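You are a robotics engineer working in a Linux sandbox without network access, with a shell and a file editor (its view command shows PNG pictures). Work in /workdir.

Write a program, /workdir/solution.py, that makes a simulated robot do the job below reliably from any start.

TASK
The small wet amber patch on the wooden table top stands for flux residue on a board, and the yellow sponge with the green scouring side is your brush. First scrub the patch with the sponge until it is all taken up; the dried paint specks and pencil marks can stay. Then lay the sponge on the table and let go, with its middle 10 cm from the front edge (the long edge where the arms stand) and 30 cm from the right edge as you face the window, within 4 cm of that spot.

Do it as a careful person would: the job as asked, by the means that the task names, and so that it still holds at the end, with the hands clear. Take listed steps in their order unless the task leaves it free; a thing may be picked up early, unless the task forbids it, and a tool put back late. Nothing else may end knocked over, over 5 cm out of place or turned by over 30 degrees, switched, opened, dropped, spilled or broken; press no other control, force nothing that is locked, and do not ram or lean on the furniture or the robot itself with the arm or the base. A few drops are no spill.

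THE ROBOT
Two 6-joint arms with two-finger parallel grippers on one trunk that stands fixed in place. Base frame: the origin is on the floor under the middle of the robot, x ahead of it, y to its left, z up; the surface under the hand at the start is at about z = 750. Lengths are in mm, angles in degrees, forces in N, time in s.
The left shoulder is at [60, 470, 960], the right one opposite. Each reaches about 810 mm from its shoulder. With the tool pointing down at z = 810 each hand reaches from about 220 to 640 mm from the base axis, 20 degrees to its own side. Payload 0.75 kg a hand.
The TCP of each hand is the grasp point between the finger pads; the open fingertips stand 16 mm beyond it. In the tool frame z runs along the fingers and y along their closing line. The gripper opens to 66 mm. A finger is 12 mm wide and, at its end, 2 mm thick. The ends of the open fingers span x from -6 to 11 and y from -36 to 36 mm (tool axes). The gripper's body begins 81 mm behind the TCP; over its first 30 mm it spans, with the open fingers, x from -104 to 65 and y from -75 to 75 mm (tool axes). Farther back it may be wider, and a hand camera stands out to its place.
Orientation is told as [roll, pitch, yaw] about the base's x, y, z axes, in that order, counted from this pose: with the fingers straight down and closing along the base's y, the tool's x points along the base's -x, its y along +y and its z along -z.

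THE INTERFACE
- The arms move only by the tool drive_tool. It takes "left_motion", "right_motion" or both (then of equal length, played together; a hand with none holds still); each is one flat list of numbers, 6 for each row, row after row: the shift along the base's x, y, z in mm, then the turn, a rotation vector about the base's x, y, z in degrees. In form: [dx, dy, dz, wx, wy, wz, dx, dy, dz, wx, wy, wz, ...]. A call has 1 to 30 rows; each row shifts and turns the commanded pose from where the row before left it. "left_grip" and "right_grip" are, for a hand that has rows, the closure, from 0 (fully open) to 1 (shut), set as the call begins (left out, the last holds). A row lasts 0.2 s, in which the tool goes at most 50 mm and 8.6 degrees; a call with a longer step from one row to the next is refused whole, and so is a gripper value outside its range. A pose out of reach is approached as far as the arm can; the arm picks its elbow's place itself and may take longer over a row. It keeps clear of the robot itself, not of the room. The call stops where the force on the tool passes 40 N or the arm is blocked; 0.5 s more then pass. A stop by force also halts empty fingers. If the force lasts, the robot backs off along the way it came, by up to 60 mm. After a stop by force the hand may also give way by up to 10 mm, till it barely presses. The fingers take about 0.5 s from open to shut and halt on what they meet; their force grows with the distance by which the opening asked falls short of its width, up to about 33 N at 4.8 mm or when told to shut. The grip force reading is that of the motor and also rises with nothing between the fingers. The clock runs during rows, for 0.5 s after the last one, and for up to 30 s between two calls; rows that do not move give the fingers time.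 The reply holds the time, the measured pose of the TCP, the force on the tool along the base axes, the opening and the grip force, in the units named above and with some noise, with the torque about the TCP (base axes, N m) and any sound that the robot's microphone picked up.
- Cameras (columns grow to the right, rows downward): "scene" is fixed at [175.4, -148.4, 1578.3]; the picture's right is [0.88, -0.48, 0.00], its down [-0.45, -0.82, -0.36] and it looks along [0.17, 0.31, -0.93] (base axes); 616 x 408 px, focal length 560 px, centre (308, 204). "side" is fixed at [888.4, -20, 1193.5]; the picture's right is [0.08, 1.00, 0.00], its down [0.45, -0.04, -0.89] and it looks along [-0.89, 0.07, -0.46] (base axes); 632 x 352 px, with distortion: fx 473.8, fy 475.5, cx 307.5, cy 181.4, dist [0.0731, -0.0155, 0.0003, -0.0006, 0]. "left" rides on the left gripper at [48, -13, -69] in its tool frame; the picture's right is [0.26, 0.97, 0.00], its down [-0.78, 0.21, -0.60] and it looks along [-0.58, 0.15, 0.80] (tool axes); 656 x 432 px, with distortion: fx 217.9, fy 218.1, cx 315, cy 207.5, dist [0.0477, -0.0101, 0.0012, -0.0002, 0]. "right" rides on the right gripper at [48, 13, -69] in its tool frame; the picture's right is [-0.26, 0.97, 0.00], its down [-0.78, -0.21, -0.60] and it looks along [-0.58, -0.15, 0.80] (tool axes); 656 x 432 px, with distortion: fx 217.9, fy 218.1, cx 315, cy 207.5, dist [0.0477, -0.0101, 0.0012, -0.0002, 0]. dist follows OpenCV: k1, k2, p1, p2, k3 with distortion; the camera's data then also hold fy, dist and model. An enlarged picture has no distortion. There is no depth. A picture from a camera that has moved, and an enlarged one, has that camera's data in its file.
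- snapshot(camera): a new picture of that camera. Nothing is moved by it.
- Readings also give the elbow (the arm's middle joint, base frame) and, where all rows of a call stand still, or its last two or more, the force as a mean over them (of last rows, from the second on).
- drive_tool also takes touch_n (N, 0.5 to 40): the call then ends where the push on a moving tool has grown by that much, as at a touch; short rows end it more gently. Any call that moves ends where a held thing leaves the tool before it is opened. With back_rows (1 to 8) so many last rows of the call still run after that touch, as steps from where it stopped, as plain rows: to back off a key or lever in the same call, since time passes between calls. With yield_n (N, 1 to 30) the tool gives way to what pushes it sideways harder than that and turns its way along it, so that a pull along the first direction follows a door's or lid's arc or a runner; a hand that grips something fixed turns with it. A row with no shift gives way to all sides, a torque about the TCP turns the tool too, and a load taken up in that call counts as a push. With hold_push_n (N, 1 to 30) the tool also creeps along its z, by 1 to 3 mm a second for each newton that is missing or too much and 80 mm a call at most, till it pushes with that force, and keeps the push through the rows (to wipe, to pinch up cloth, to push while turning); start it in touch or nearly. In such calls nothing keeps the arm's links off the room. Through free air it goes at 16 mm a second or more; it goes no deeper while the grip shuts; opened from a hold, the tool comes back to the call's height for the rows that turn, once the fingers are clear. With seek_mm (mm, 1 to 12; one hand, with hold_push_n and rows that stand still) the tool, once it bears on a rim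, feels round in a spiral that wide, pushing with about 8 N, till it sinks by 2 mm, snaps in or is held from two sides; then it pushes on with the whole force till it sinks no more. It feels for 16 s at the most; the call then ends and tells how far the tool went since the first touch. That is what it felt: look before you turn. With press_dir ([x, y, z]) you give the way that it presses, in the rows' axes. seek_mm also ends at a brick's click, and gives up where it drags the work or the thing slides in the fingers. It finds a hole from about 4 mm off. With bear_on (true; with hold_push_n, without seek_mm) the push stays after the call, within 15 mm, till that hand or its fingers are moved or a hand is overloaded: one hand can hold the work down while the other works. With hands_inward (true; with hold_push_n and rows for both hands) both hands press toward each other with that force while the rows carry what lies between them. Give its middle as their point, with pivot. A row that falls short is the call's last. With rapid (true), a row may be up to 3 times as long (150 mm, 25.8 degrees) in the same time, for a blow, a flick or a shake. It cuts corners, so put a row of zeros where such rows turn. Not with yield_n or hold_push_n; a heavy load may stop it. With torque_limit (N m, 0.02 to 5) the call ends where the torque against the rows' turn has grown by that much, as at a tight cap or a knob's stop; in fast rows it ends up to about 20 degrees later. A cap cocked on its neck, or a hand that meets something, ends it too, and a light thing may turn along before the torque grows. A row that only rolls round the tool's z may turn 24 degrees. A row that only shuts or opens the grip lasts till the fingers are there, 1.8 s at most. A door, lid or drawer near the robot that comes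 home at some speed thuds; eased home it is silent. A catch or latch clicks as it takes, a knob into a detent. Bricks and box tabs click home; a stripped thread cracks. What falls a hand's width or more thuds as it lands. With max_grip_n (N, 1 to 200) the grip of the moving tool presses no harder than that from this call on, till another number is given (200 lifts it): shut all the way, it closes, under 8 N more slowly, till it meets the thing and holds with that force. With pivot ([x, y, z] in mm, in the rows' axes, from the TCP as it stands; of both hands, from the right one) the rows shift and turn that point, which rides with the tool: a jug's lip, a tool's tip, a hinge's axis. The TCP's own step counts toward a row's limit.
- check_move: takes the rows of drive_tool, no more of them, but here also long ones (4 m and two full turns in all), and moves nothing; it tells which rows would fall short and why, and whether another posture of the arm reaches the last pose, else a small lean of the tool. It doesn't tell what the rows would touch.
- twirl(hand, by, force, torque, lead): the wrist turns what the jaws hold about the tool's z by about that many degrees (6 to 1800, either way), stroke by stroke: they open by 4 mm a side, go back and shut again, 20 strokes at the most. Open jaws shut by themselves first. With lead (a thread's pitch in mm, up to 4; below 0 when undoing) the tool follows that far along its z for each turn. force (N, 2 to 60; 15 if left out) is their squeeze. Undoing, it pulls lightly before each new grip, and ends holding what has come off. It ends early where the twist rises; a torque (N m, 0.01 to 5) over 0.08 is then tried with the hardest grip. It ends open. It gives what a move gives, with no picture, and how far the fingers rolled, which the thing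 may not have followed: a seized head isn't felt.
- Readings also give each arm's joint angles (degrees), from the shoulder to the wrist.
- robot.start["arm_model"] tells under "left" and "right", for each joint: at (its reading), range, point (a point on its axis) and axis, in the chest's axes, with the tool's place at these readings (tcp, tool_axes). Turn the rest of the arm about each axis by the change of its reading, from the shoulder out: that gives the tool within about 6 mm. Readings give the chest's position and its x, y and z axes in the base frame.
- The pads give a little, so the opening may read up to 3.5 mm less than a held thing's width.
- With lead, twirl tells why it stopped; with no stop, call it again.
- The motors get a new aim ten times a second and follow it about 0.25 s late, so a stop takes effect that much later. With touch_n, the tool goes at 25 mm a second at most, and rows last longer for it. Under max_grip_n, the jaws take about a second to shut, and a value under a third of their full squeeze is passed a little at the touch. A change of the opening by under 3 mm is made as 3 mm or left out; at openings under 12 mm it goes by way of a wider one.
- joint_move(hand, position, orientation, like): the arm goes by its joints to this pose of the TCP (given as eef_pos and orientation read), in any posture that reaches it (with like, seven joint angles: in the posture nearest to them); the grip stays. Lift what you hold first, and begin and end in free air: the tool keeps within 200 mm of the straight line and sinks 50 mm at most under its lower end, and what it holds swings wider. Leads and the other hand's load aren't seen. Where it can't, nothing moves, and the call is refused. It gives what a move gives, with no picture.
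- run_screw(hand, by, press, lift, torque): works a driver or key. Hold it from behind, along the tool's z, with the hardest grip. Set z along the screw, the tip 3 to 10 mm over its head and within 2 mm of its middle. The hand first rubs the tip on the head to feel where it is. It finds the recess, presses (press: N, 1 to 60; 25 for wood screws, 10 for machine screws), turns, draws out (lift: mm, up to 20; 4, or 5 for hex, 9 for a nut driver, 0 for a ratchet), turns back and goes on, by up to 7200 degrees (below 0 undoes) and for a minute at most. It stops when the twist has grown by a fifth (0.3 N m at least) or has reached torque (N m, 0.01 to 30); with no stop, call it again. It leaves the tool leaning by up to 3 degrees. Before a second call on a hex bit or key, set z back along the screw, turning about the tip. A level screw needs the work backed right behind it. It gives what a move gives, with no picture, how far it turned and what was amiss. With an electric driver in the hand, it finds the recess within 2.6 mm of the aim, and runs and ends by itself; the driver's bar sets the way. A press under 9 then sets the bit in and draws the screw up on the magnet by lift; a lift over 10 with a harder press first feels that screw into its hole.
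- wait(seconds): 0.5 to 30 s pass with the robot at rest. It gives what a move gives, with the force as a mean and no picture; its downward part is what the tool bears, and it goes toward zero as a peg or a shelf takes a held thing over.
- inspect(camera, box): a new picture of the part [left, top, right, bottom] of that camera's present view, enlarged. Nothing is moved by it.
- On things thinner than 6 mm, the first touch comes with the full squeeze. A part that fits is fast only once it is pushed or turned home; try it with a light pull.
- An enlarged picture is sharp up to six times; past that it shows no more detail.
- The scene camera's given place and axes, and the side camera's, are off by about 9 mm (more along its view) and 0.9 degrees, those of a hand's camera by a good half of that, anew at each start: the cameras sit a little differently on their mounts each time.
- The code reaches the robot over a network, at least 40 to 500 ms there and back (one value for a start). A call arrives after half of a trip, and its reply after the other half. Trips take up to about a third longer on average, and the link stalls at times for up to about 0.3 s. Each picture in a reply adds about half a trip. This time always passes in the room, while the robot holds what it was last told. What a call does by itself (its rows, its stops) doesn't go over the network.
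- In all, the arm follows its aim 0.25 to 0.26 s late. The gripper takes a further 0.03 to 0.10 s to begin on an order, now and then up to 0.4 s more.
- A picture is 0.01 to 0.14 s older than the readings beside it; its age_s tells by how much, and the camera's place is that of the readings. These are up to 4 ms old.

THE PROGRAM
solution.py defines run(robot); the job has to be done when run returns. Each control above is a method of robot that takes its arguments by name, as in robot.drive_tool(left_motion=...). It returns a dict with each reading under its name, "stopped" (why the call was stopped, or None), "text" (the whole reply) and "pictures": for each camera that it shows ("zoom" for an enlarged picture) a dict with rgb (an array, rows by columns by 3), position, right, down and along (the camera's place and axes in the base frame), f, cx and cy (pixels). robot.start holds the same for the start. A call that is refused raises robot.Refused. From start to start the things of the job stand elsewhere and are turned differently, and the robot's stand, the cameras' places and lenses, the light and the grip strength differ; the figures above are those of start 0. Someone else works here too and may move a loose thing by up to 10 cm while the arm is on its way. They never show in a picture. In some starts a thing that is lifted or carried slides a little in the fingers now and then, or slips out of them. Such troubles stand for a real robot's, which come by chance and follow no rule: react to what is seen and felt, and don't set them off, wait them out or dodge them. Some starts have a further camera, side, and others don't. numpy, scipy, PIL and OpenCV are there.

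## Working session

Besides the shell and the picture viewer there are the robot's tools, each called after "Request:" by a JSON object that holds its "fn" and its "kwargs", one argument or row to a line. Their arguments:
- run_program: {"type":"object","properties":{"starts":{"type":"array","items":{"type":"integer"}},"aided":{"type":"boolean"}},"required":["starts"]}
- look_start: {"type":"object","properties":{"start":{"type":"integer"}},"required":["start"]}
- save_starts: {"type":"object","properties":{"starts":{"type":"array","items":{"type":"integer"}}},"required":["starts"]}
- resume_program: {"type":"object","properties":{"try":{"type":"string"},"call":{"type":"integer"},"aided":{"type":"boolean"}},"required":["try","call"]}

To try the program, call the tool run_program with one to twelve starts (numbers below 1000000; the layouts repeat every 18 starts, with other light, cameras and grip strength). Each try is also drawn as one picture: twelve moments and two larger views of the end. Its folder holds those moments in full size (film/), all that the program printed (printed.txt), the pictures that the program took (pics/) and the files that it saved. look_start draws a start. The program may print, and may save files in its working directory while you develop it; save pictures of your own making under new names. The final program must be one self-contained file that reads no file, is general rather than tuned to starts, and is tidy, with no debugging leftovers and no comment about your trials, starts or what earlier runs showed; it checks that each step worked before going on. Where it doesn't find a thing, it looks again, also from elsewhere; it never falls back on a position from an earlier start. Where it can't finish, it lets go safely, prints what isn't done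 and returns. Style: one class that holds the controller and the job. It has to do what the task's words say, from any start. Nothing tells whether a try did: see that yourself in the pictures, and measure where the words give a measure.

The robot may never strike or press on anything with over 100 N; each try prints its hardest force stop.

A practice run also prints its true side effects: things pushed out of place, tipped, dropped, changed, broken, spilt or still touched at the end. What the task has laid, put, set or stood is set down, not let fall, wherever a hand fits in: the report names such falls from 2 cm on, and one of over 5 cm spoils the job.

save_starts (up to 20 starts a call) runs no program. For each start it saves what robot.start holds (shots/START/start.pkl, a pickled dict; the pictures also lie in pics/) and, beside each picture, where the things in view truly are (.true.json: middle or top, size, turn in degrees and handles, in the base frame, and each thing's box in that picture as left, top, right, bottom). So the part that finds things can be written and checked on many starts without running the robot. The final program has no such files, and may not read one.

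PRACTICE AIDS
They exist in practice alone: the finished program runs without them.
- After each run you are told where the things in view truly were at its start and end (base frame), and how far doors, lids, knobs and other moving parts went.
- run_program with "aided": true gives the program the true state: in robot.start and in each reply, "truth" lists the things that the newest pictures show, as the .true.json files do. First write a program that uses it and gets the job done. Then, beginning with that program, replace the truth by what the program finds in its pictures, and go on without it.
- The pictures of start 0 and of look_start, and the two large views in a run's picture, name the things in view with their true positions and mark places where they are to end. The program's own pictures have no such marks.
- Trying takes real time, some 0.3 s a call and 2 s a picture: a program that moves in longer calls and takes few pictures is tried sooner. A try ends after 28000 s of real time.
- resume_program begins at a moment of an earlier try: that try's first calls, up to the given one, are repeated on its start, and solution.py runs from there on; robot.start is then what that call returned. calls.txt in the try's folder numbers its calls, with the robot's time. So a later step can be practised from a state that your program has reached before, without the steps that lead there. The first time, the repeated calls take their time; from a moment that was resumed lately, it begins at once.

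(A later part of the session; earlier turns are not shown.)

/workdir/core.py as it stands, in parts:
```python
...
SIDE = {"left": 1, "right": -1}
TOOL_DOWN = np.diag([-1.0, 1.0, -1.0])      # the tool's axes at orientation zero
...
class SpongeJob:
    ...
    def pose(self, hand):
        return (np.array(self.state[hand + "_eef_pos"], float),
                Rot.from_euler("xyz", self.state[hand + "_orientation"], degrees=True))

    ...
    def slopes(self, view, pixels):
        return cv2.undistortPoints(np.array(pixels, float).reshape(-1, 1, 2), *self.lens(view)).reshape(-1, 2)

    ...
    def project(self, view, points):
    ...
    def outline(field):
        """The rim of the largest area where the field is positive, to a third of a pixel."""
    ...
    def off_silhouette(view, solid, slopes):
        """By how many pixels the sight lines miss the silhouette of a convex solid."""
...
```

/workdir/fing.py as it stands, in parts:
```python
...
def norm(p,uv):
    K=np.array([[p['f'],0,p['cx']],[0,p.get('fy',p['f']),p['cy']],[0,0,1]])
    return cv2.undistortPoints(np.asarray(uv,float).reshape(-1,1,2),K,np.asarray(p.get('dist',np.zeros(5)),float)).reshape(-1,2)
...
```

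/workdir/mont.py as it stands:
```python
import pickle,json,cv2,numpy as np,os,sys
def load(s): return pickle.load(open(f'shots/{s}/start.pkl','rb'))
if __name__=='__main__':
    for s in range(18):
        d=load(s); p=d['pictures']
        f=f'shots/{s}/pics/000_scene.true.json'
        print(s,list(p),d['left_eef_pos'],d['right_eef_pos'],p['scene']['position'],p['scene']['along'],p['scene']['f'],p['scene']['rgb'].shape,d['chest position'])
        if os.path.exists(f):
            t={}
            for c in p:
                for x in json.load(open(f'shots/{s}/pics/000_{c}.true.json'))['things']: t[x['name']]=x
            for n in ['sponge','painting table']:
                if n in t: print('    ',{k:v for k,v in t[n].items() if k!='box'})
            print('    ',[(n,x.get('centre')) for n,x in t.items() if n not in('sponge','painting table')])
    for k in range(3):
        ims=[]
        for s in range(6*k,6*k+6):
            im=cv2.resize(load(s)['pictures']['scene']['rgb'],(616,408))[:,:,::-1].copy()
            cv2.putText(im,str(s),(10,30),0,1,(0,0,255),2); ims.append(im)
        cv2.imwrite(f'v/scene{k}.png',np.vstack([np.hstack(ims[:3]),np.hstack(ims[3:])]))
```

View /workdir/v/a.png

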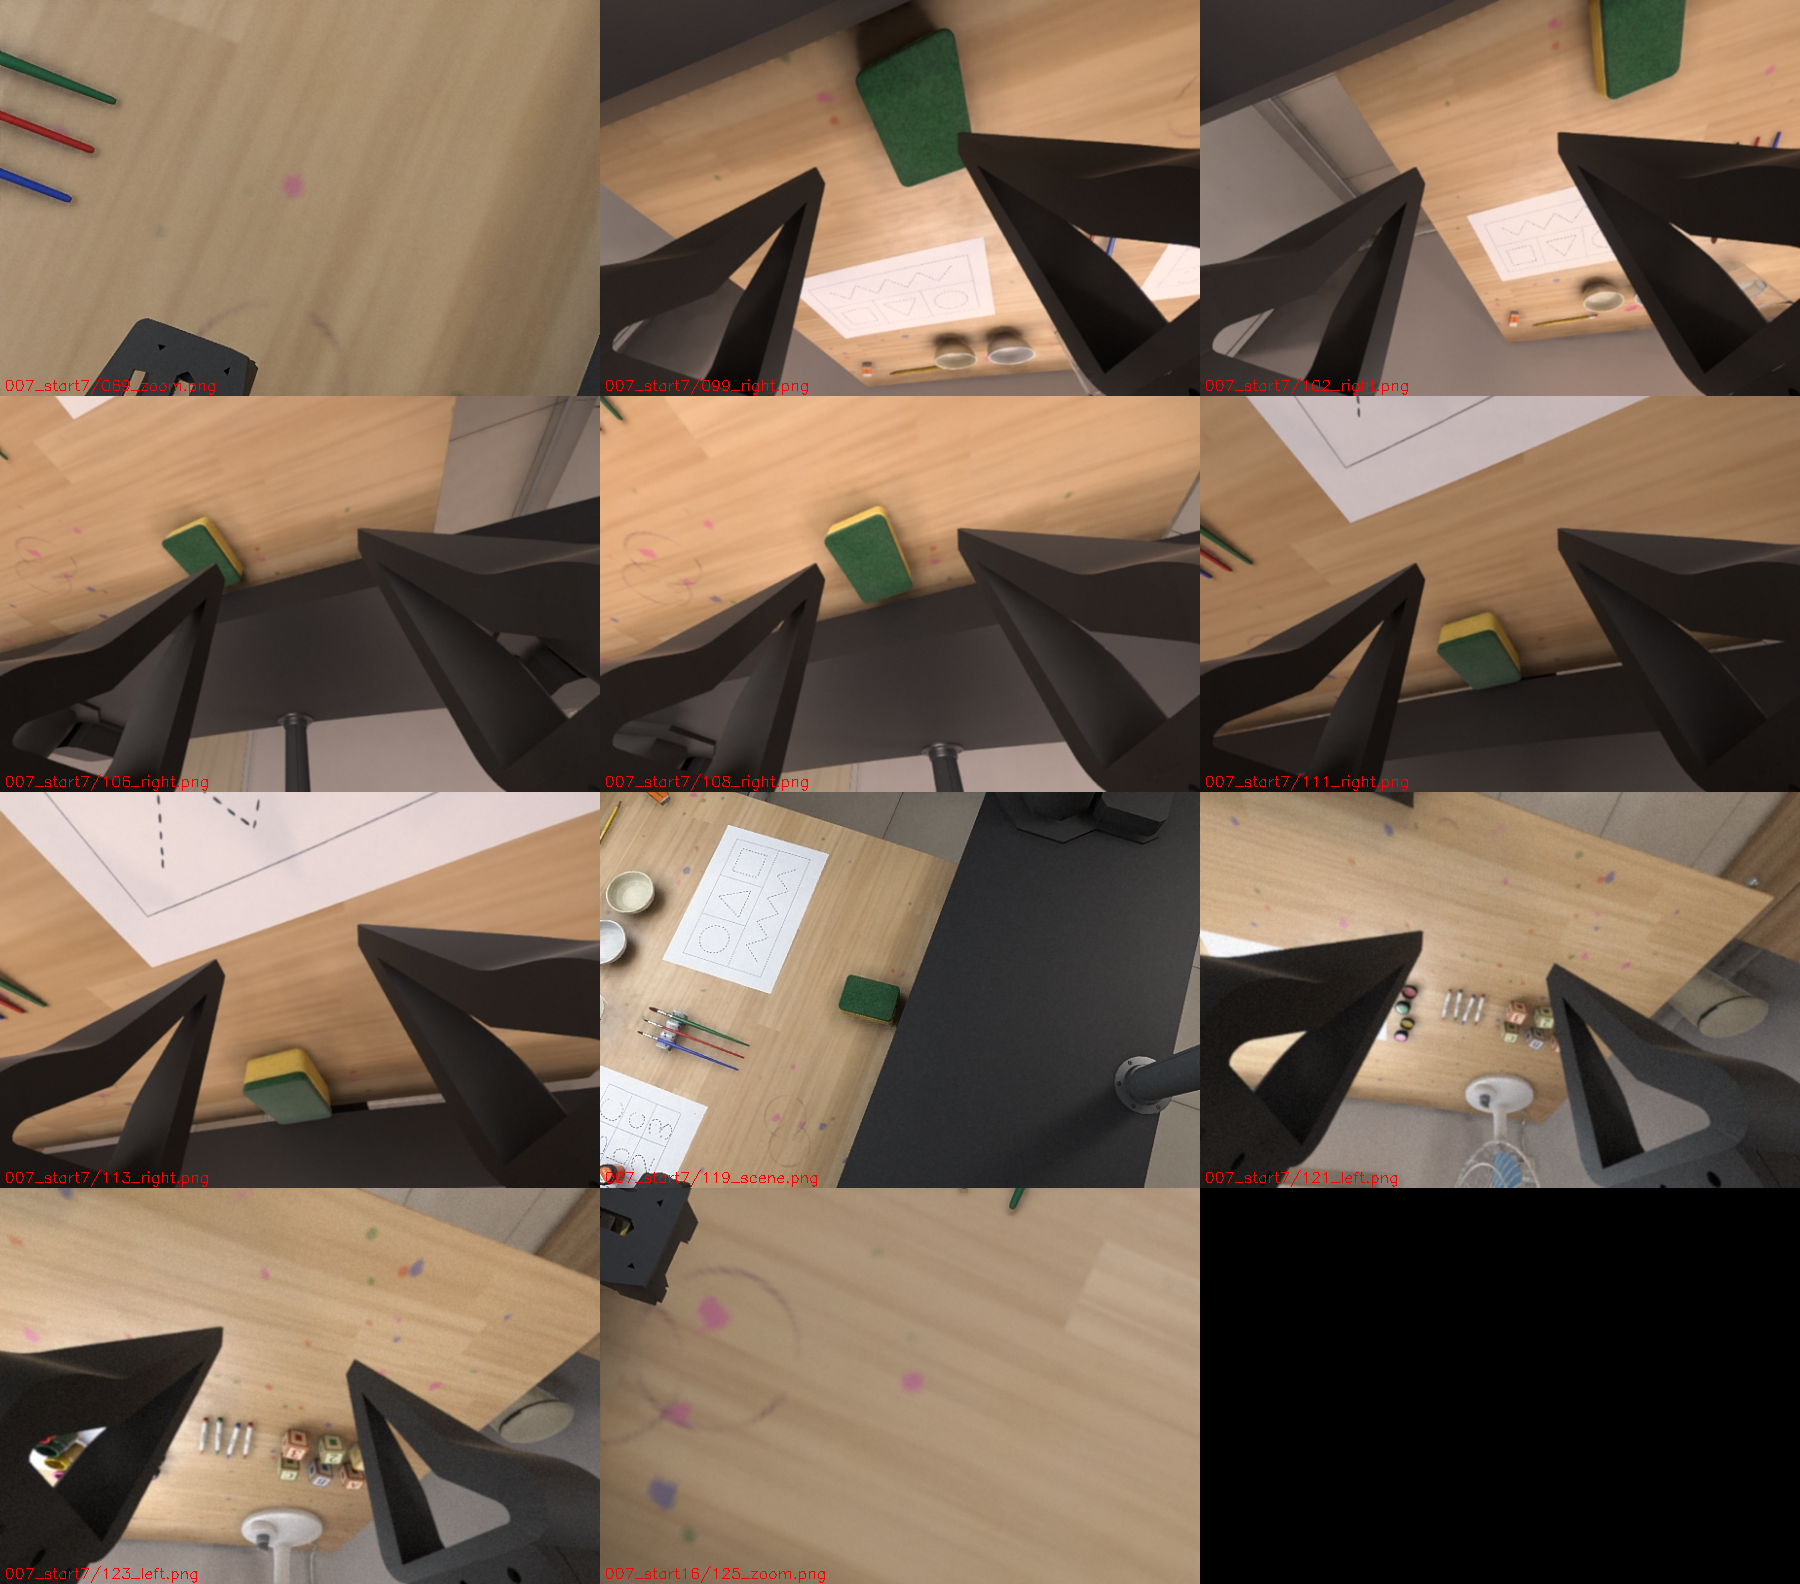

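View /workdir/start0/pics/000_scene.png

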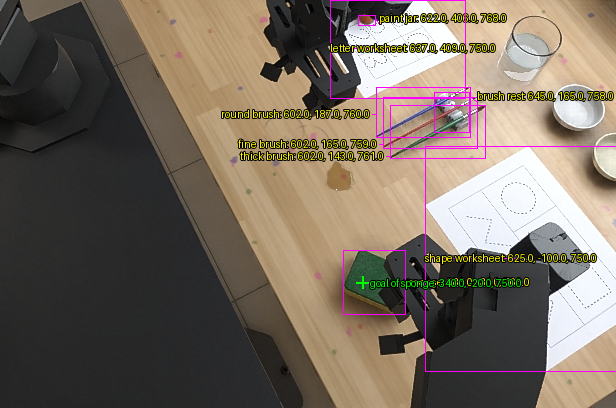

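```bash
cd /workdir; cut -c1-190 runs/007_start16/printed.txt | head -70; cat runs/007_start16/pics/065_left.json
```

```text
  fingertips right [  0.8  13.7 -64.4] 9.35
   right 8.3 sponge [ 332.8 -107.6  775.2] [-1.9  3.2 24.9] rms 0.29 in hand [   7.5   10.  -125.9] [-1.6  3.7 24.9]
  fingertips right [  3.4  15.2 -69. ] 8.82
   right 12.2 sponge [ 331.7 -108.3  772.8] [-0.8  2.3 25. ] rms 0.34 in hand [ -1.5  -0.7 -82.6] [-1.   2.3 -0.1]
  fingertips right [ 0.  -5.9 -0.8] 0.18
   right 14.2 sponge [ 334.1 -113.5  771.6] [-1.1  1.5 25. ] rms 0.41 in hand [  1.8  -5.  -44.6] [-0.4 -0.8  0.1]
   right 21.2 sponge [ 334.1 -113.7  771.8] [-1.   1.5 25.1] rms 0.37 in hand [  2.5   1.1 -43.6] [ 0.  -0.4  0.1]
   right 24.6 sponge [ 334.5 -114.   770.8] [-2.4  0.6 25. ] rms 0.49 in hand [ -0.5  -0.3 -30.5] [-1.6 -0.4 -0.1]
   right 26.5 sponge [ 334.2 -113.5  770.1] [-2.   0.1 25. ] rms 0.46 in hand [ 1.6  0.6 -9.5] [-1.  -1.3 -0.3]
gripped 34.7 [332.1, -115.2, 777.8] [-1.0, 1.6, 24.7] F [0.2, -0.2, 5.7] w 32.8 9.2 None
carried 42.4 [301.0, -14.8, 808.2] [-1.5, 0.7, 0.1] F [1.8, 1.9, 4.3] w 29.0 9.8 None
down 46.8 [300.0, -16.6, 780.6] [-1.6, 0.7, 0.1] F [0.2, 0.0, 7.4] w 29.2 10.3 None
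slack 53.5 [299.2, -17.0, 782.5] [-2.2, 0.8, -0.4] F [-3.1, -5.9, -3.7] w 29.2 9.5 None
   right 55.6 sponge [300.9 -17.5 769.8] [-0.3  0.9 -0.6] rms 0.37 in hand [  2.4  -0.3 -13.2] [ 1.8  0.1 -0.3]
   right 57.3 sponge [300.5 -18.4 769.9] [-0.5  0.9  0.8] rms 0.36 in hand [  3.3   0.2 -14.6] [ 2.1 -0.3  1.2]
   right 59.0 sponge [300.3 -18.4 770.2] [-0.4  1.2  0.8] rms 0.38 in hand [  3.3   1.1 -22.5] [ 2.4 -0.3  1.1]
   right 60.6 sponge [300.3 -18.4 771. ] [-0.6  1.3  0.7] rms 0.37 in hand [  2.6  -0.2 -31.5] [ 2.2 -0.1  1. ]
   right 62.3 sponge [300.2 -18.4 771.3] [-0.6  1.6  0.7] rms 0.37 in hand [  3.1   0.8 -40.8] [2.2 0.2 1. ]
   right 64.0 sponge [300.3 -18.6 771.8] [-0.7  1.9  0.7] rms 0.37 in hand [  2.7   0.2 -50.4] [2.1 0.4 1. ]
  fingertips left [-8.6  1.9  2.6] 0.37
   left 72.6 sponge [301.1 -17.  776.6] [ 1.1  2.6 -1.7] rms 0.34 in hand [  -0.    -2.5 -118.4] [ 0.7  3.1 -1.9]
   left 76.2 sponge [301.  -17.2 774.3] [ 1.2  1.8 -1.8] rms 0.37 in hand [  0.3  -1.2 -80.6] [ 1.3  2.  -0.1]
   left 79.7 sponge [301.2 -17.6 771.9] [ 1.4  1.1 -1.8] rms 0.46 in hand [  1.   -1.7 -45.1] [ 0.1 -0.7 -0. ]
   left 79.7 sponge [301.2 -17.7 772. ] [ 1.5  1.1 -1.8] rms 0.46 in hand [  1.   -1.7 -45. ] [ 0.2 -0.7  0. ]
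   left 79.7 sponge [301.1 -17.7 772. ] [ 1.3  1.1 -1.8] rms 0.46 in hand [  1.   -1.7 -45.1] [ 0.  -0.7  0. ]
   left 79.7 sponge [301.2 -17.7 772. ] [ 1.4  1.1 -1.8] rms 0.45 in hand [  1.1  -1.7 -45.1] [ 0.1 -0.7 -0. ]
   left 79.7 sponge [301.2 -17.7 771.9] [ 1.4  1.1 -1.8] rms 0.48 in hand [  1.1  -1.7 -45.1] [ 0.1 -0.7  0. ]
   left 85.5 sponge [301.3 -16.9 776.8] [ 1.5  2.7 -1.6] rms 0.33 in hand [  -0.9    1.6 -124.7] [ 1.7  2.8 -1.6]
   left 89.3 sponge [301.1 -17.4 774.1] [ 1.5  1.8 -1.7] rms 0.39 in hand [  3.8  -3.7 -79.8] [-0.1  0.3  0.1]
   left 89.3 sponge [301.  -17.5 774.2] [ 1.1  1.8 -1.7] rms 0.4 in hand [  3.8  -3.7 -79.7] [-0.5  0.3  0. ]
   left 91.8 sponge [301.1 -17.4 771.8] [ 1.4  1.  -1.8] rms 0.46 in hand [  1.5  -0.1 -44.8] [ 0.5 -0.7 -0. ]
   left 95.0 sponge [301.  -17.7 770.9] [ 1.2  0.7 -1.9] rms 0.46 in hand [ -0.4  -0.9 -27.8] [-0.1 -0.1  0. ]
   left 98.2 sponge [302.4 -18.2 769.8] [ 1.1  0.2 -3.5] rms 0.43 in hand [ 1.3 -0.1 -6. ] [-0.1 -0.7 -1.8]
gripped 106.5 [300.9, -18.7, 776.0] [1.3, 0.9, -1.6] F [6.2, -12.8, 1.9] w 32.3 9.8 None
carried 113.6 [332.4, 54.3, 811.2] [0.8, 1.1, 0.1] F [6.9, -12.3, -4.1] w 33.6 8.4 None
carried 116.1 [316.7, 147.4, 807.0] [1.1, 1.2, -0.2] F [5.6, -9.2, -6.3] w 30.2 9.5 None
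down 122.1 [317.4, 146.9, 774.1] [1.2, 1.2, 0.1] F [-2.9, 3.2, 10.2] w 30.4 11.2 None
scrubbed 127.8 [315.9, 138.9, 770.5] [0.7, 1.0, -0.4] F [8.1, -16.7, 3.5] w 30.4 11.6 None
scrubbed 133.5 [301.7, 138.5, 769.6] [0.5, 0.9, -0.4] F [8.6, -17.2, 4.9] w 31.3 10.9 None
scrubbed 138.3 [335.4, 159.5, 767.4] [1.8, 1.3, 0.0] F [9.1, -13.8, 0.6] w 29.6 11.4 stopped in row 21 (left hand): the force on the tool passed its limit at 43 N (the readings are from afte
carried 146.5 [297.9, 293.9, 811.6] [-0.2, 0.6, 0.0] F [2.1, -1.6, 1.3] w 29.2 11.7 None
carried 153.1 [241.1, -20.0, 805.2] [1.5, 0.5, 0.0] F [-7.2, 20.4, 1.1] w 29.2 12.0 None
down 158.9 [239.8, -20.9, 772.9] [1.5, 0.9, -0.1] F [-0.2, -0.2, 6.8] w 29.2 12.8 None
slack 165.5 [239.6, -20.3, 774.1] [1.8, 1.0, -0.2] F [2.5, -8.2, -3.1] w 29.2 11.7 None
   left 167.7 sponge [240.3 -20.8 769.6] [ 1.1  0.5 -0.7] rms 0.53 in hand [ 0.8 -0.9 -4.8] [-0.7 -0.5 -0.5]
   left 169.3 sponge [239.8 -18.9 769.9] [ 0.8  0.4 -1.5] rms 0.53 in hand [ 1.1 -0.9 -5.8] [-1.7 -0.8 -1.3]
   left 171.0 sponge [240.  -19.  770.3] [ 1.3  0.5 -1.6] rms 0.51 in hand [  1.1  -0.4 -15.2] [-1.2 -0.7 -1.4]
   left 172.7 sponge [240.1 -19.6 771.1] [ 1.8  1.  -1.1] rms 0.52 in hand [  1.2  -0.9 -24.1] [-0.8 -0.2 -0.9]
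   left 174.3 sponge [240.  -18.  775.9] [11.1  1.3 -2.5] rms 0.65 in hand [  0.6   1.5 -28.9] [ 8.6 -0.  -2.3]
   left 176.0 sponge [239.2 -15.2 782.3] [20.4  3.3 -2.5] rms 0.68 in hand [ -0.4   5.2 -33.3] [17.8  2.  -2.3]
SURVEY [240. -20.]
   right 184.7 sponge [234.5   2.4 773.6] [ 0.9  2.7 -1.4] rms 0.42 in hand [ -4.7  27.7 -83.9] [ 1.4  3.2 -1.6]
tilt {'left': array([-0.3,  1.7, -0. ]), 'right': array([ 2.9,  0. , -0. ])}
view 188.8 [244.1, -148.5, 949.2] [1.2, 2.8, 0.1] F [7.1, 13.2, 0.2] w 65.9 0.0 None
view 196.5 [295.3, -136.8, 951.4] [-1.8, -3.4, -179.8] F [-6.2, -7.4, -1.6] w 65.9 0.1 None
view 199.0 [294.6, -30.2, 896.8] [-1.1, -2.8, -179.9] F [-8.4, -16.5, -0.9] w 65.9 0.1 None
view 201.2 [381.8, -48.2, 828.3] [-1.5, -2.5, 179.8] F [-7.6, -9.6, 2.8] w 65.9 0.2 None
view 203.0 [403.3, -48.2, 800.2] [-1.9, -2.2, 179.9] F [-13.6, -14.4, 3.0] w 65.9 0.0 None
view 219.4 [230.4, 719.7, 1000.8] [-1.8, 0.5, -0.1] F [-5.3, -11.5, -4.0] w 65.9 0.1 None
view 223.0 [229.5, 761.2, 899.6] [-1.6, 0.5, -0.1] F [1.7, 1.7, 6.1] w 65.9 0.0 None
{"position": [252.2, -28.5, 964.0], "right": [-0.2594, 0.9658, 0.005], "down": [0.7709, 0.204, 0.6034], "along": [0.5816, 0.1604, -0.7975], "f": 217.9, "cx": 315.0, "cy": 207.5, "fy": 218.1, "dist": [0.0477, -0.0101, 0.0012, -0.0002, 0], "model": "radial", "age_s": 0.074}
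```

```bash
cd /workdir; grep -h -E "gripped|down|scrubbed" runs/006_start8/printed.txt runs/007_start7/printed.txt | cut -c1-170; grep -h fingertips runs/007*/printed.txt; head -c 600 runs/007_start16/calls.txt
```

```text
gripped 44.9 [277.1, 17.0, 776.1] [1.3, 0.8, -96.2] F [-2.6, 2.0, 6.4] w 32.6 9.9 None
down 62.1 [319.1, 147.3, 783.1] [1.2, -1.7, 0.1] F [-5.3, 10.9, 10.9] w 17.0 9.7 None
scrubbed 67.7 [314.8, 143.9, 780.9] [1.3, -1.4, 0.1] F [6.9, -7.7, 7.5] w 17.0 11.1 None
scrubbed 73.2 [302.7, 144.1, 781.1] [1.4, -1.5, 0.0] F [6.5, -7.8, 7.5] w 16.8 11.3 None
scrubbed 78.8 [330.5, 143.7, 781.3] [1.4, -1.2, 0.0] F [5.2, -7.4, 7.3] w 16.6 11.1 None
down 98.5 [239.9, -19.1, 782.9] [0.4, -1.7, 0.2] F [-1.7, 6.4, 8.0] w 16.3 9.8 None
  fingertips right [ -2.   15.2 -64.9] 6.89
  fingertips right [ -2.1  15.2 -64.1] 7.03
  fingertips right [ -2.1  15.1 -63.9] 6.91
  fingertips right [ -2.   15.2 -64. ] 6.92
  fingertips right [ -1.9  15.1 -63.8] 6.91
  fingertips right [ -1.9  15.1 -63.8] 6.91
  fingertips right [ -1.9  15.4 -64.9] 6.91
  fingertips right [ -2.2  15.  -63.2] 7.08
  fingertips right [-5.1 -6.2  5. ] 0.29
  fingertips left [ -1.4 -14.4 -63.9] 7.5
  fingertips left [-0.6  2.2 -3.7] 0.18
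  fingertips right [  0.8  13.7 -64.4] 9.35
  fingertips right [  3.4  15.2 -69. ] 8.82
  fingertips right [ 0.  -5.9 -0.8] 0.18
  fingertips left [-8.6  1.9  2.6] 0.37
  fingertips left [ 2.5  0.  -1.9] 0.19
  fingertips right [-1.  -0.1  1.7] 0.48
1 2.5 s drive_tool
2 5.2 s drive_tool
3 5.5 s snapshot
4 8.3 s drive_tool
5 8.5 s snapshot
6 8.9 s check_move
7 10.8 s drive_tool
8 12.2 s drive_tool
9 12.3 s snapshot
10 14.2 s drive_tool
11 14.4 s snapshot
12 15.9 s drive_tool
13 17.2 s drive_tool
14 18.5 s drive_tool
15 19.8 s drive_tool
16 21.2 s drive_tool
17 21.4 s snapshot
18 23.1 s drive_tool
19 24.6 s drive_tool
20 24.8 s snapshot
21 26.5 s drive_tool
22 26.7 s snapshot
23 31.9 s drive_tool
24 34.7 s drive_tool
25 36.0 s drive_tool
26 37.4 s drive_tool
27 39.7 s drive_tool
28 41.0 s drive_tool
29 42.4 s drive_tool
30 44.1 s drive_tool
```

```bash
cd /workdir; cat > tf.py <<'E'
import cv2,numpy as np,json,glob,sys
from core import *
def loadview(f):
    v=json.load(open(f[:-4]+'.json')); v['rgb']=cv2.imread(f)[:,:,::-1].copy()
    v['axes']=np.array([v['right'],v['down'],v['along']]); v['position']=np.array(v['position'],float); return v
class R: start={}
j=SpongeJob(R)
if __name__=='__main__':
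    fs=['runs/007_start16/pics/006_right.png','runs/007_start16/pics/013_right.png','runs/007_start7/pics/005_left.png']+sorted(glob.glob('runs/007_start10/pics/*right.png'))[1:3]+['shots/3/pics/000_left.png']
    ims=[cv2.resize(cv2.imread(f)[90:270,170:480],None,fx=2,fy=2) for f in fs]
    cv2.imwrite('v/a.png',np.vstack([np.hstack(ims[:3]),np.hstack(ims[3:])]))
E
python3 tf.py
```

```text
(no output)
```

View /workdir/v/a.png

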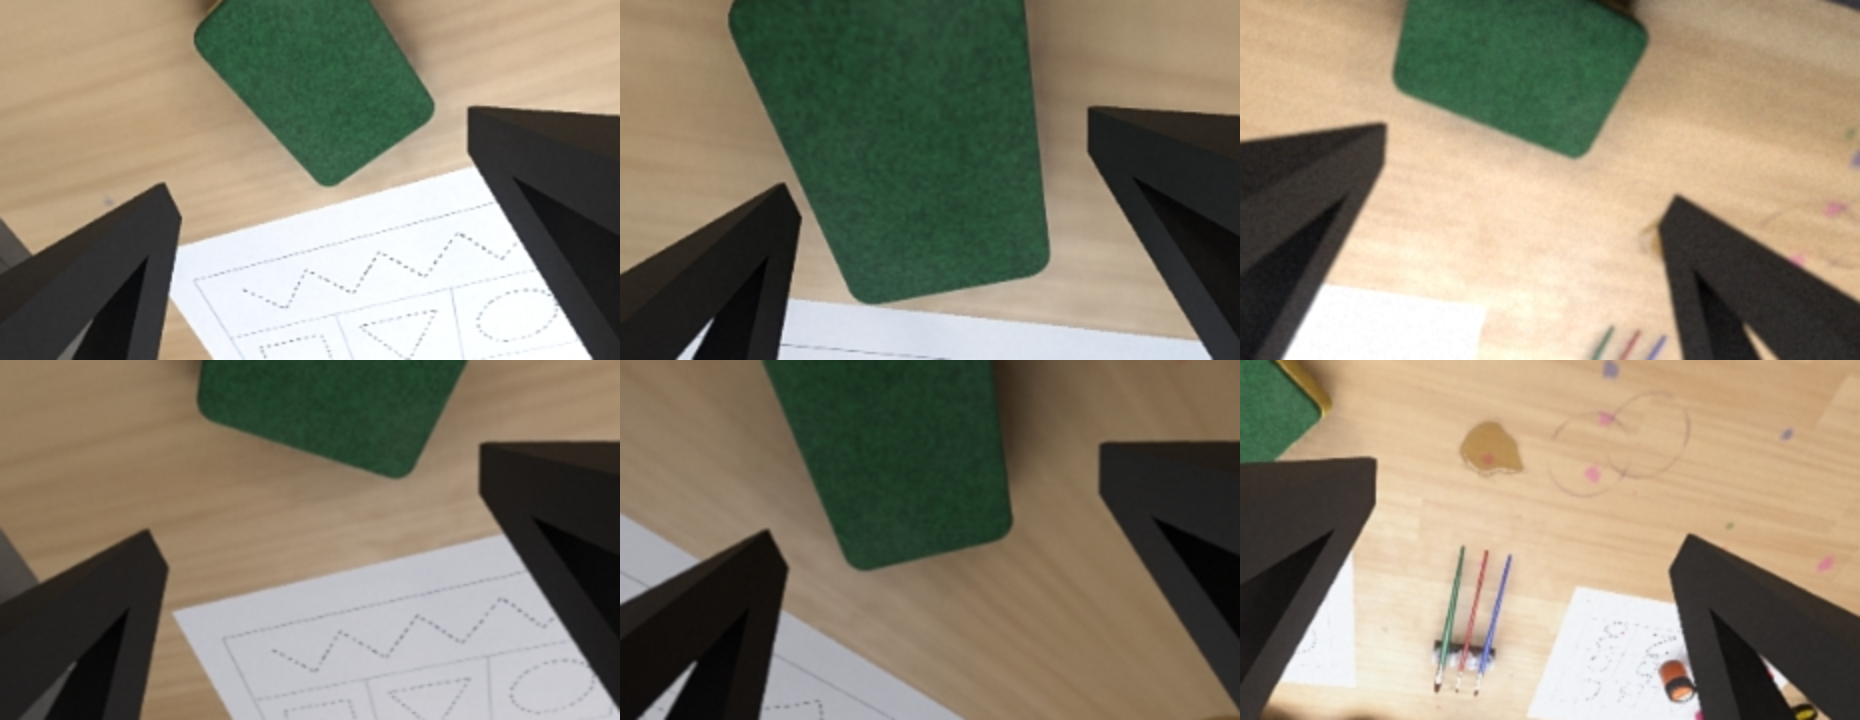

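```bash
cd /workdir; cat > tf2.py <<'E'
from tf import *
import mont
from scipy.spatial.transform import Rotation as Rot
def fingers(self,local,view):
    light = cv2.GaussianBlur(view["rgb"].max(2).astype(np.float32), (0, 0), 0.7)
    out=[]
    for side in (-1, 1):
        solid = np.array([[x, side * y, 16.0] for x in (-1.4, 8.3) for y in (33.0, 34.3)]
                         + [[x, side * y, -14.0] for x in (-7.4, 14.8) for y in (33.0, 46.3)])
        corner=np.array([-1.4, side * 33.0, 16.0])
        left, top = self.project(local, [3.0, side * 33.0, 16.0])[0].astype(int) - 60
        window = light[top:top + 120, left:left + 120]
        rim = self.outline(np.percentile(window, [4, 60]).mean() - window)
        if len(rim) < 50: return None
        tip = rim[np.argmax(rim @ [-0.6 * side, -0.8])]
        rim = rim[np.linalg.norm(rim - tip, axis=1) < 28][::4]
        out.append((solid, self.slopes(view, rim + [left, top]),corner,tip+[left,top]))
    rough=least_squares(lambda e: np.r_[np.concatenate([self.project(local,c-e)[0]-t for _,_,c,t in out]),e/10],np.zeros(3))
    def misfit(error):
        return np.concatenate([self.off_silhouette(local, solid - error, slopes) for solid, slopes,_,_ in out])
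    fit = least_squares(misfit, rough.x, loss="soft_l1")
    return rough.x.round(1),rough.fun[:4].round(1),fit.x.round(1),np.sqrt(np.mean(fit.fun ** 2)).round(2)
def localof(s,h):
    d=mont.load(s); j.state=d; v=dict(d['pictures'][h]); v['axes']=np.array([v['right'],v['down'],v['along']]); 
    p,R=j.pose(h); tool=R.as_matrix()@TOOL_DOWN
    return dict(v,position=(np.array(v['position'])-p)@tool,axes=v['axes']@tool),v
for s in range(18):
    for h in SIDE:
        l,v=localof(s,h); print(s,h,l['position'].round(0),*(fingers(j,l,v) or [None]))
for s,h,n in((16,'right',4),(10,'right',4),(7,'left',3)):
    l,_=localof(s,h)
    for f in sorted(glob.glob(f'runs/007_start{s}/pics/*{h}.png'))[:n]: print(f[-28:],*fingers(j,l,loadview(f)))
E
python3 tf2.py
```

```text
0 left [ 47. -13. -70.] [-4.2  0.1  0.2] [-0.1  0.4  0.1 -0.4] [ 5.4 -0.2 -0.1] 0.21
0 right [ 48.  13. -69.] [-15.3  -2.6  -9.3] [ -7.3 -28.9   6.9  25.9] [ -7.6  -1.8 -35.6] 8.08
1 left [ 49. -13. -69.] [-21.6   0.9   7.7] [-0.1  0.8  0.1 -0.8] [-11.9   0.6   7.3] 0.32
1 right [ 48.  13. -69.] [-11.7  -4.7  -3.1] [-0.1 -0.6  0.1  0.6] [-2.2 -4.6 -3.5] 5.25
2 left [ 48. -12. -69.] [-13.2  -0.8   4.2] [-0.1  0.8  0.1 -0.8] [-3.2 -1.1  3.5] 0.45
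2 right [ 48.  12. -69.] [-2.  -2.9 -4.8] [-0.1 -0.4  0.1  0.4] [ 7.9 -2.5 -5.5] 0.19
3 left [ 47. -13. -70.] [-24.7  10.1  16.8] [ -3.2  12.    3.5 -14.1] [-24.5  12.3  10.6] 11.24
3 right [ 48.  13. -69.] [-15.9   4.4  -3.2] [ -4.1 -16.5   3.9  14.9] [ -7.3   9.1 -16.4] 8.44
4 left [ 47. -13. -69.] [-8.4 -1.7  5.6] [ 0.1 -0.1 -0.1  0.1] [ 1.3 -2.1  5.2] 0.33
4 right [ 48.  13. -69.] [-9.1 -3.5  0.9] [ 0.1  0.4 -0.1 -0.3] [ 0.8 -3.3  0.4] 0.39
5 left [ 48. -13. -70.] [-1.   5.7 -7.6] [ 0.  -0.3 -0.   0.3] [ 8.7  5.5 -8. ] 0.39
5 right [ 48.  13. -69.] [-5.7  0.8 -2.8] [ 0.   0.2 -0.  -0.1] [ 3.9  1.2 -3.1] 0.58
6 left [ 48. -12. -70.] [-16.8   0.7   0.4] [-0.1  0.4  0.1 -0.4] [-7.   0.7  0.1] 0.32
6 right [ 48.  12. -69.] [-7.2 -2.7  4.6] [ 0.1  0.1 -0.1 -0.1] [ 2.6 -2.5  4.1] 0.29
7 left [ 48. -12. -69.] [-7.1 -0.3 -1.2] [-0.2  0.7  0.2 -0.7] [ 2.5 -0.6 -1.6] 2.07
7 right [ 47.  13. -69.] [-11.3  -0.3   2.7] [ 0.  -0.1 -0.   0.1] [-1.4 -0.   2.2] 0.18
8 left [ 48. -13. -70.] [-4.4 -0.5 -3.5] [-0.1  0.2  0.1 -0.2] [ 5.1 -0.7 -3.6] 0.17
8 right [ 48.  13. -69.] [-7.2  3.8 -5.3] [-0.2 -0.9  0.2  0.8] [ 2.2  3.8 -5.4] 0.35
9 left [ 47. -12. -70.] [ 0.5  0.  -7.9] [-2.1  8.7  2.3 -9.6] [ 4.8 -1.4 -6.4] 4.05
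9 right [ 48.  12. -69.] [-10.5   0.6  -1.3] [-0.2 -0.9  0.2  0.8] [-0.8  0.8 -1.7] 0.73
10 left [ 48. -13. -69.] [-9.8  2.6 -3.6] [-0.1  0.5  0.1 -0.5] [-0.1  2.5 -3.9] 0.16
10 right [ 47.  13. -69.] [ -9.1  17.6 -52.9] [ -7.7 -26.6   7.6  24.9] [ -5.7  20.1 -71.2] 12.18
11 left [ 48. -12. -69.] [-11.3   0.1  -2. ] [ 0.2 -0.6 -0.2  0.7] [-1.5 -0.3 -2.3] 0.86
11 right [ 47.  12. -69.] [-14.7  -2.1   3.8] [ 2.   8.  -1.9 -7.1] [-9.  -2.7  2.7] 8.04
12 left [ 47. -12. -69.] [-12.1  -2.    5. ] [ 0.1 -0.4 -0.2  0.5] [-2.3 -2.2  4.7] 0.28
12 right [ 48.  12. -69.] [-9.   0.6  0.6] [-0.1 -0.5  0.1  0.5] [0.6 0.8 0.4] 0.23
13 left [ 47. -12. -70.] [-13.4  -4.8   0.8] [-0.3  1.1  0.2 -1.1] [-3.5 -5.   0.2] 0.7
13 right [ 48.  13. -69.] [-7.5  0.5 -8.4] [-0.1 -0.3  0.1  0.3] [ 2.4  0.7 -9.2] 0.22
14 left [ 48. -13. -70.] [-16.3  -1.7   5.4] [ 0.1 -0.3 -0.2  0.3] [-6.7 -1.9  5.2] 0.49
14 right [ 47.  13. -69.] [-16.3   3.4   7.1] [  4.8  19.4  -4.5 -17.1] [-14.6   3.6   2.4] 7.24
15 left [ 48. -12. -70.] [-23.8  13.3  13.7] [ -2.7  10.2   3.  -12. ] [-14.5  12.4  14.1] 6.48
15 right [ 48.  13. -69.] [-13.4   3.4  -1.3] [ 0.1  0.2 -0.1 -0.2] [-3.5  3.6 -1.6] 0.32
16 left [ 47. -13. -69.] [-18.5   2.3   3.3] [-0.1  0.6  0.1 -0.6] [-8.7  2.   2.8] 0.26
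16 right [ 48.  13. -69.] [-9.9 -6.2 -0.1] [-0.1 -0.7  0.1  0.6] [-0.  -5.8 -0.7] 0.22
17 left [ 48. -12. -70.] [-15.7  -1.5   2.9] [-0.   0.3  0.  -0.3] [-5.9 -1.9  2.3] 0.18
17 right [ 48.  12. -69.] [-10.    4.8  -1. ] [-0.  -0.2  0.1  0.2] [-0.2  4.9 -1.6] 0.31
7_start16/pics/000_right.png [-9.9 -6.2 -0.1] [-0.1 -0.7  0.1  0.6] [-0.  -5.8 -0.7] 0.22
7_start16/pics/006_right.png [ -4.8  17.3 -59.3] [ -8.5 -29.3   8.4  27.5] [  0.7  13.8 -65.1] 13.76
7_start16/pics/011_right.png [ -4.8  17.3 -59.3] [ -8.5 -29.3   8.4  27.5] [  0.6  13.6 -64.5] 13.52
7_start16/pics/013_right.png [-9.7 -5.9 -0.3] [ 0.  -0.  -0.   0.1] [ 0.1 -5.9 -0.5] 0.16
7_start10/pics/000_right.png [ -9.1  17.6 -52.9] [ -7.7 -26.6   7.6  24.9] [ -5.7  20.1 -71.2] 12.18
7_start10/pics/006_right.png [ -9.1  17.6 -52.9] [ -7.7 -26.6   7.6  24.9] [ -3.1  17.3 -66.9] 10.78
7_start10/pics/011_right.png [ -9.2  17.6 -52.5] [ -7.6 -26.5   7.6  24.8] [ -3.   17.1 -66.7] 10.99
7_start10/pics/014_right.png [ -9.2  17.6 -52.5] [ -7.6 -26.5   7.6  24.8] [ -3.   17.1 -66.5] 10.98
007_start7/pics/000_left.png [-7.1 -0.3 -1.2] [-0.2  0.7  0.2 -0.7] [ 2.5 -0.6 -1.6] 2.07
007_start7/pics/005_left.png [-7.1 -0.4 -1.4] [-0.   0.2  0.  -0.2] [ 2.8 -0.4 -2.1] 0.2
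007_start7/pics/012_left.png [  13.8  -12.  -111.7] [-11.1  29.3  11.3 -30.4] [  11.   -14.2 -109. ] 19.44
```

```bash
cd /workdir; python3 - <<'E'
s=open('tf2.py').read()
s=s.replace('''light = cv2.GaussianBlur(view["rgb"].max(2).astype(np.float32), (0, 0), 0.7)''','''red, green, blue = cv2.split(cv2.GaussianBlur(view["rgb"].astype(np.float32), (0, 0), 0.7))
    light = np.maximum(red, green) + 2 * np.maximum(green - red - 8, 0)''').replace('corner=np.array([-1.4,','corner=np.array([8.3,').replace('e/10]','e/30]')
s=s[:s.index('for s in range(18)')]+'''
for s,h in((16,'right'),(16,'left'),(10,'right'),(7,'left'),(7,'right')):
    l,_=localof(s,h)
    res=[fingers(j,l,loadview(f)) for f in sorted(glob.glob(f'runs/007_start{s}/pics/*{h}.png'))]
    print(s,h,' '.join(str(r[3]) for r in res))
    g=np.array([r[2] for r in res if r[3]<0.6]); print(g.mean(0).round(2),g.std(0).round(2))
    g=np.array([r[0] for r in res if r[3]<0.6]); print(g.mean(0).round(2),g.std(0).round(2))
'''
open('tf2.py','w').write(s)
E
python3 tf2.py
```

```text
16 right 0.22 0.14 0.2 0.19 0.19 0.25 0.76 1.04 1.29 6.12 0.15 0.13 0.13 0.34 0.17 6.94 14.26 0.21 0.24
[ 0.08 -5.84 -0.88] [0.04 0.06 0.14]
[-0.11 -6.06 -0.36] [0.06 0.07 0.17]
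16 left 0.26 0.28 0.26 0.28 0.29 0.3 0.29 0.29 0.3 0.27 0.26 0.31 0.38 3.86 2.17 2.41 3.68 2.87 1.16 0.69 0.37 0.32 0.26 0.29
[-8.59  2.    2.71] [0.03 0.   0.08]
[-8.75  2.16  3.15] [0.05 0.05 0.06]
10 right 3.04 0.43 0.52 0.42 0.43 0.43 0.42 0.42 0.5 0.54 0.69 7.86 5.28 3.79 1.17 1.28 4.33 0.55 0.47 0.38 0.47 0.41 0.42 0.44 0.96 2.27 2.21 3.23 4.93 0.6 0.54 0.47 0.39
[-5.09 -6.7   4.37] [0.09 0.   0.12]
[-5.27 -6.85  4.87] [0.14 0.05 0.18]
7 left 2.14 0.2 3.25 2.92 0.27 6.72 3.31 1.16 4.74 8.39 5.64 13.55 0.94 0.74 1.52 1.63 1.18 0.41 0.4 0.18 0.22
[ 2.9  -0.52 -2.17] [0.12 0.07 0.24]
[ 2.72 -0.35 -1.62] [0.23 0.11 0.4 ]
7 right 0.18 0.41 0.44 5.5 11.43 0.2 0.18
[-1.32  0.04  1.88] [0.07 0.08 0.22]
[-1.48 -0.24  2.44] [0.16 0.16 0.27]
```

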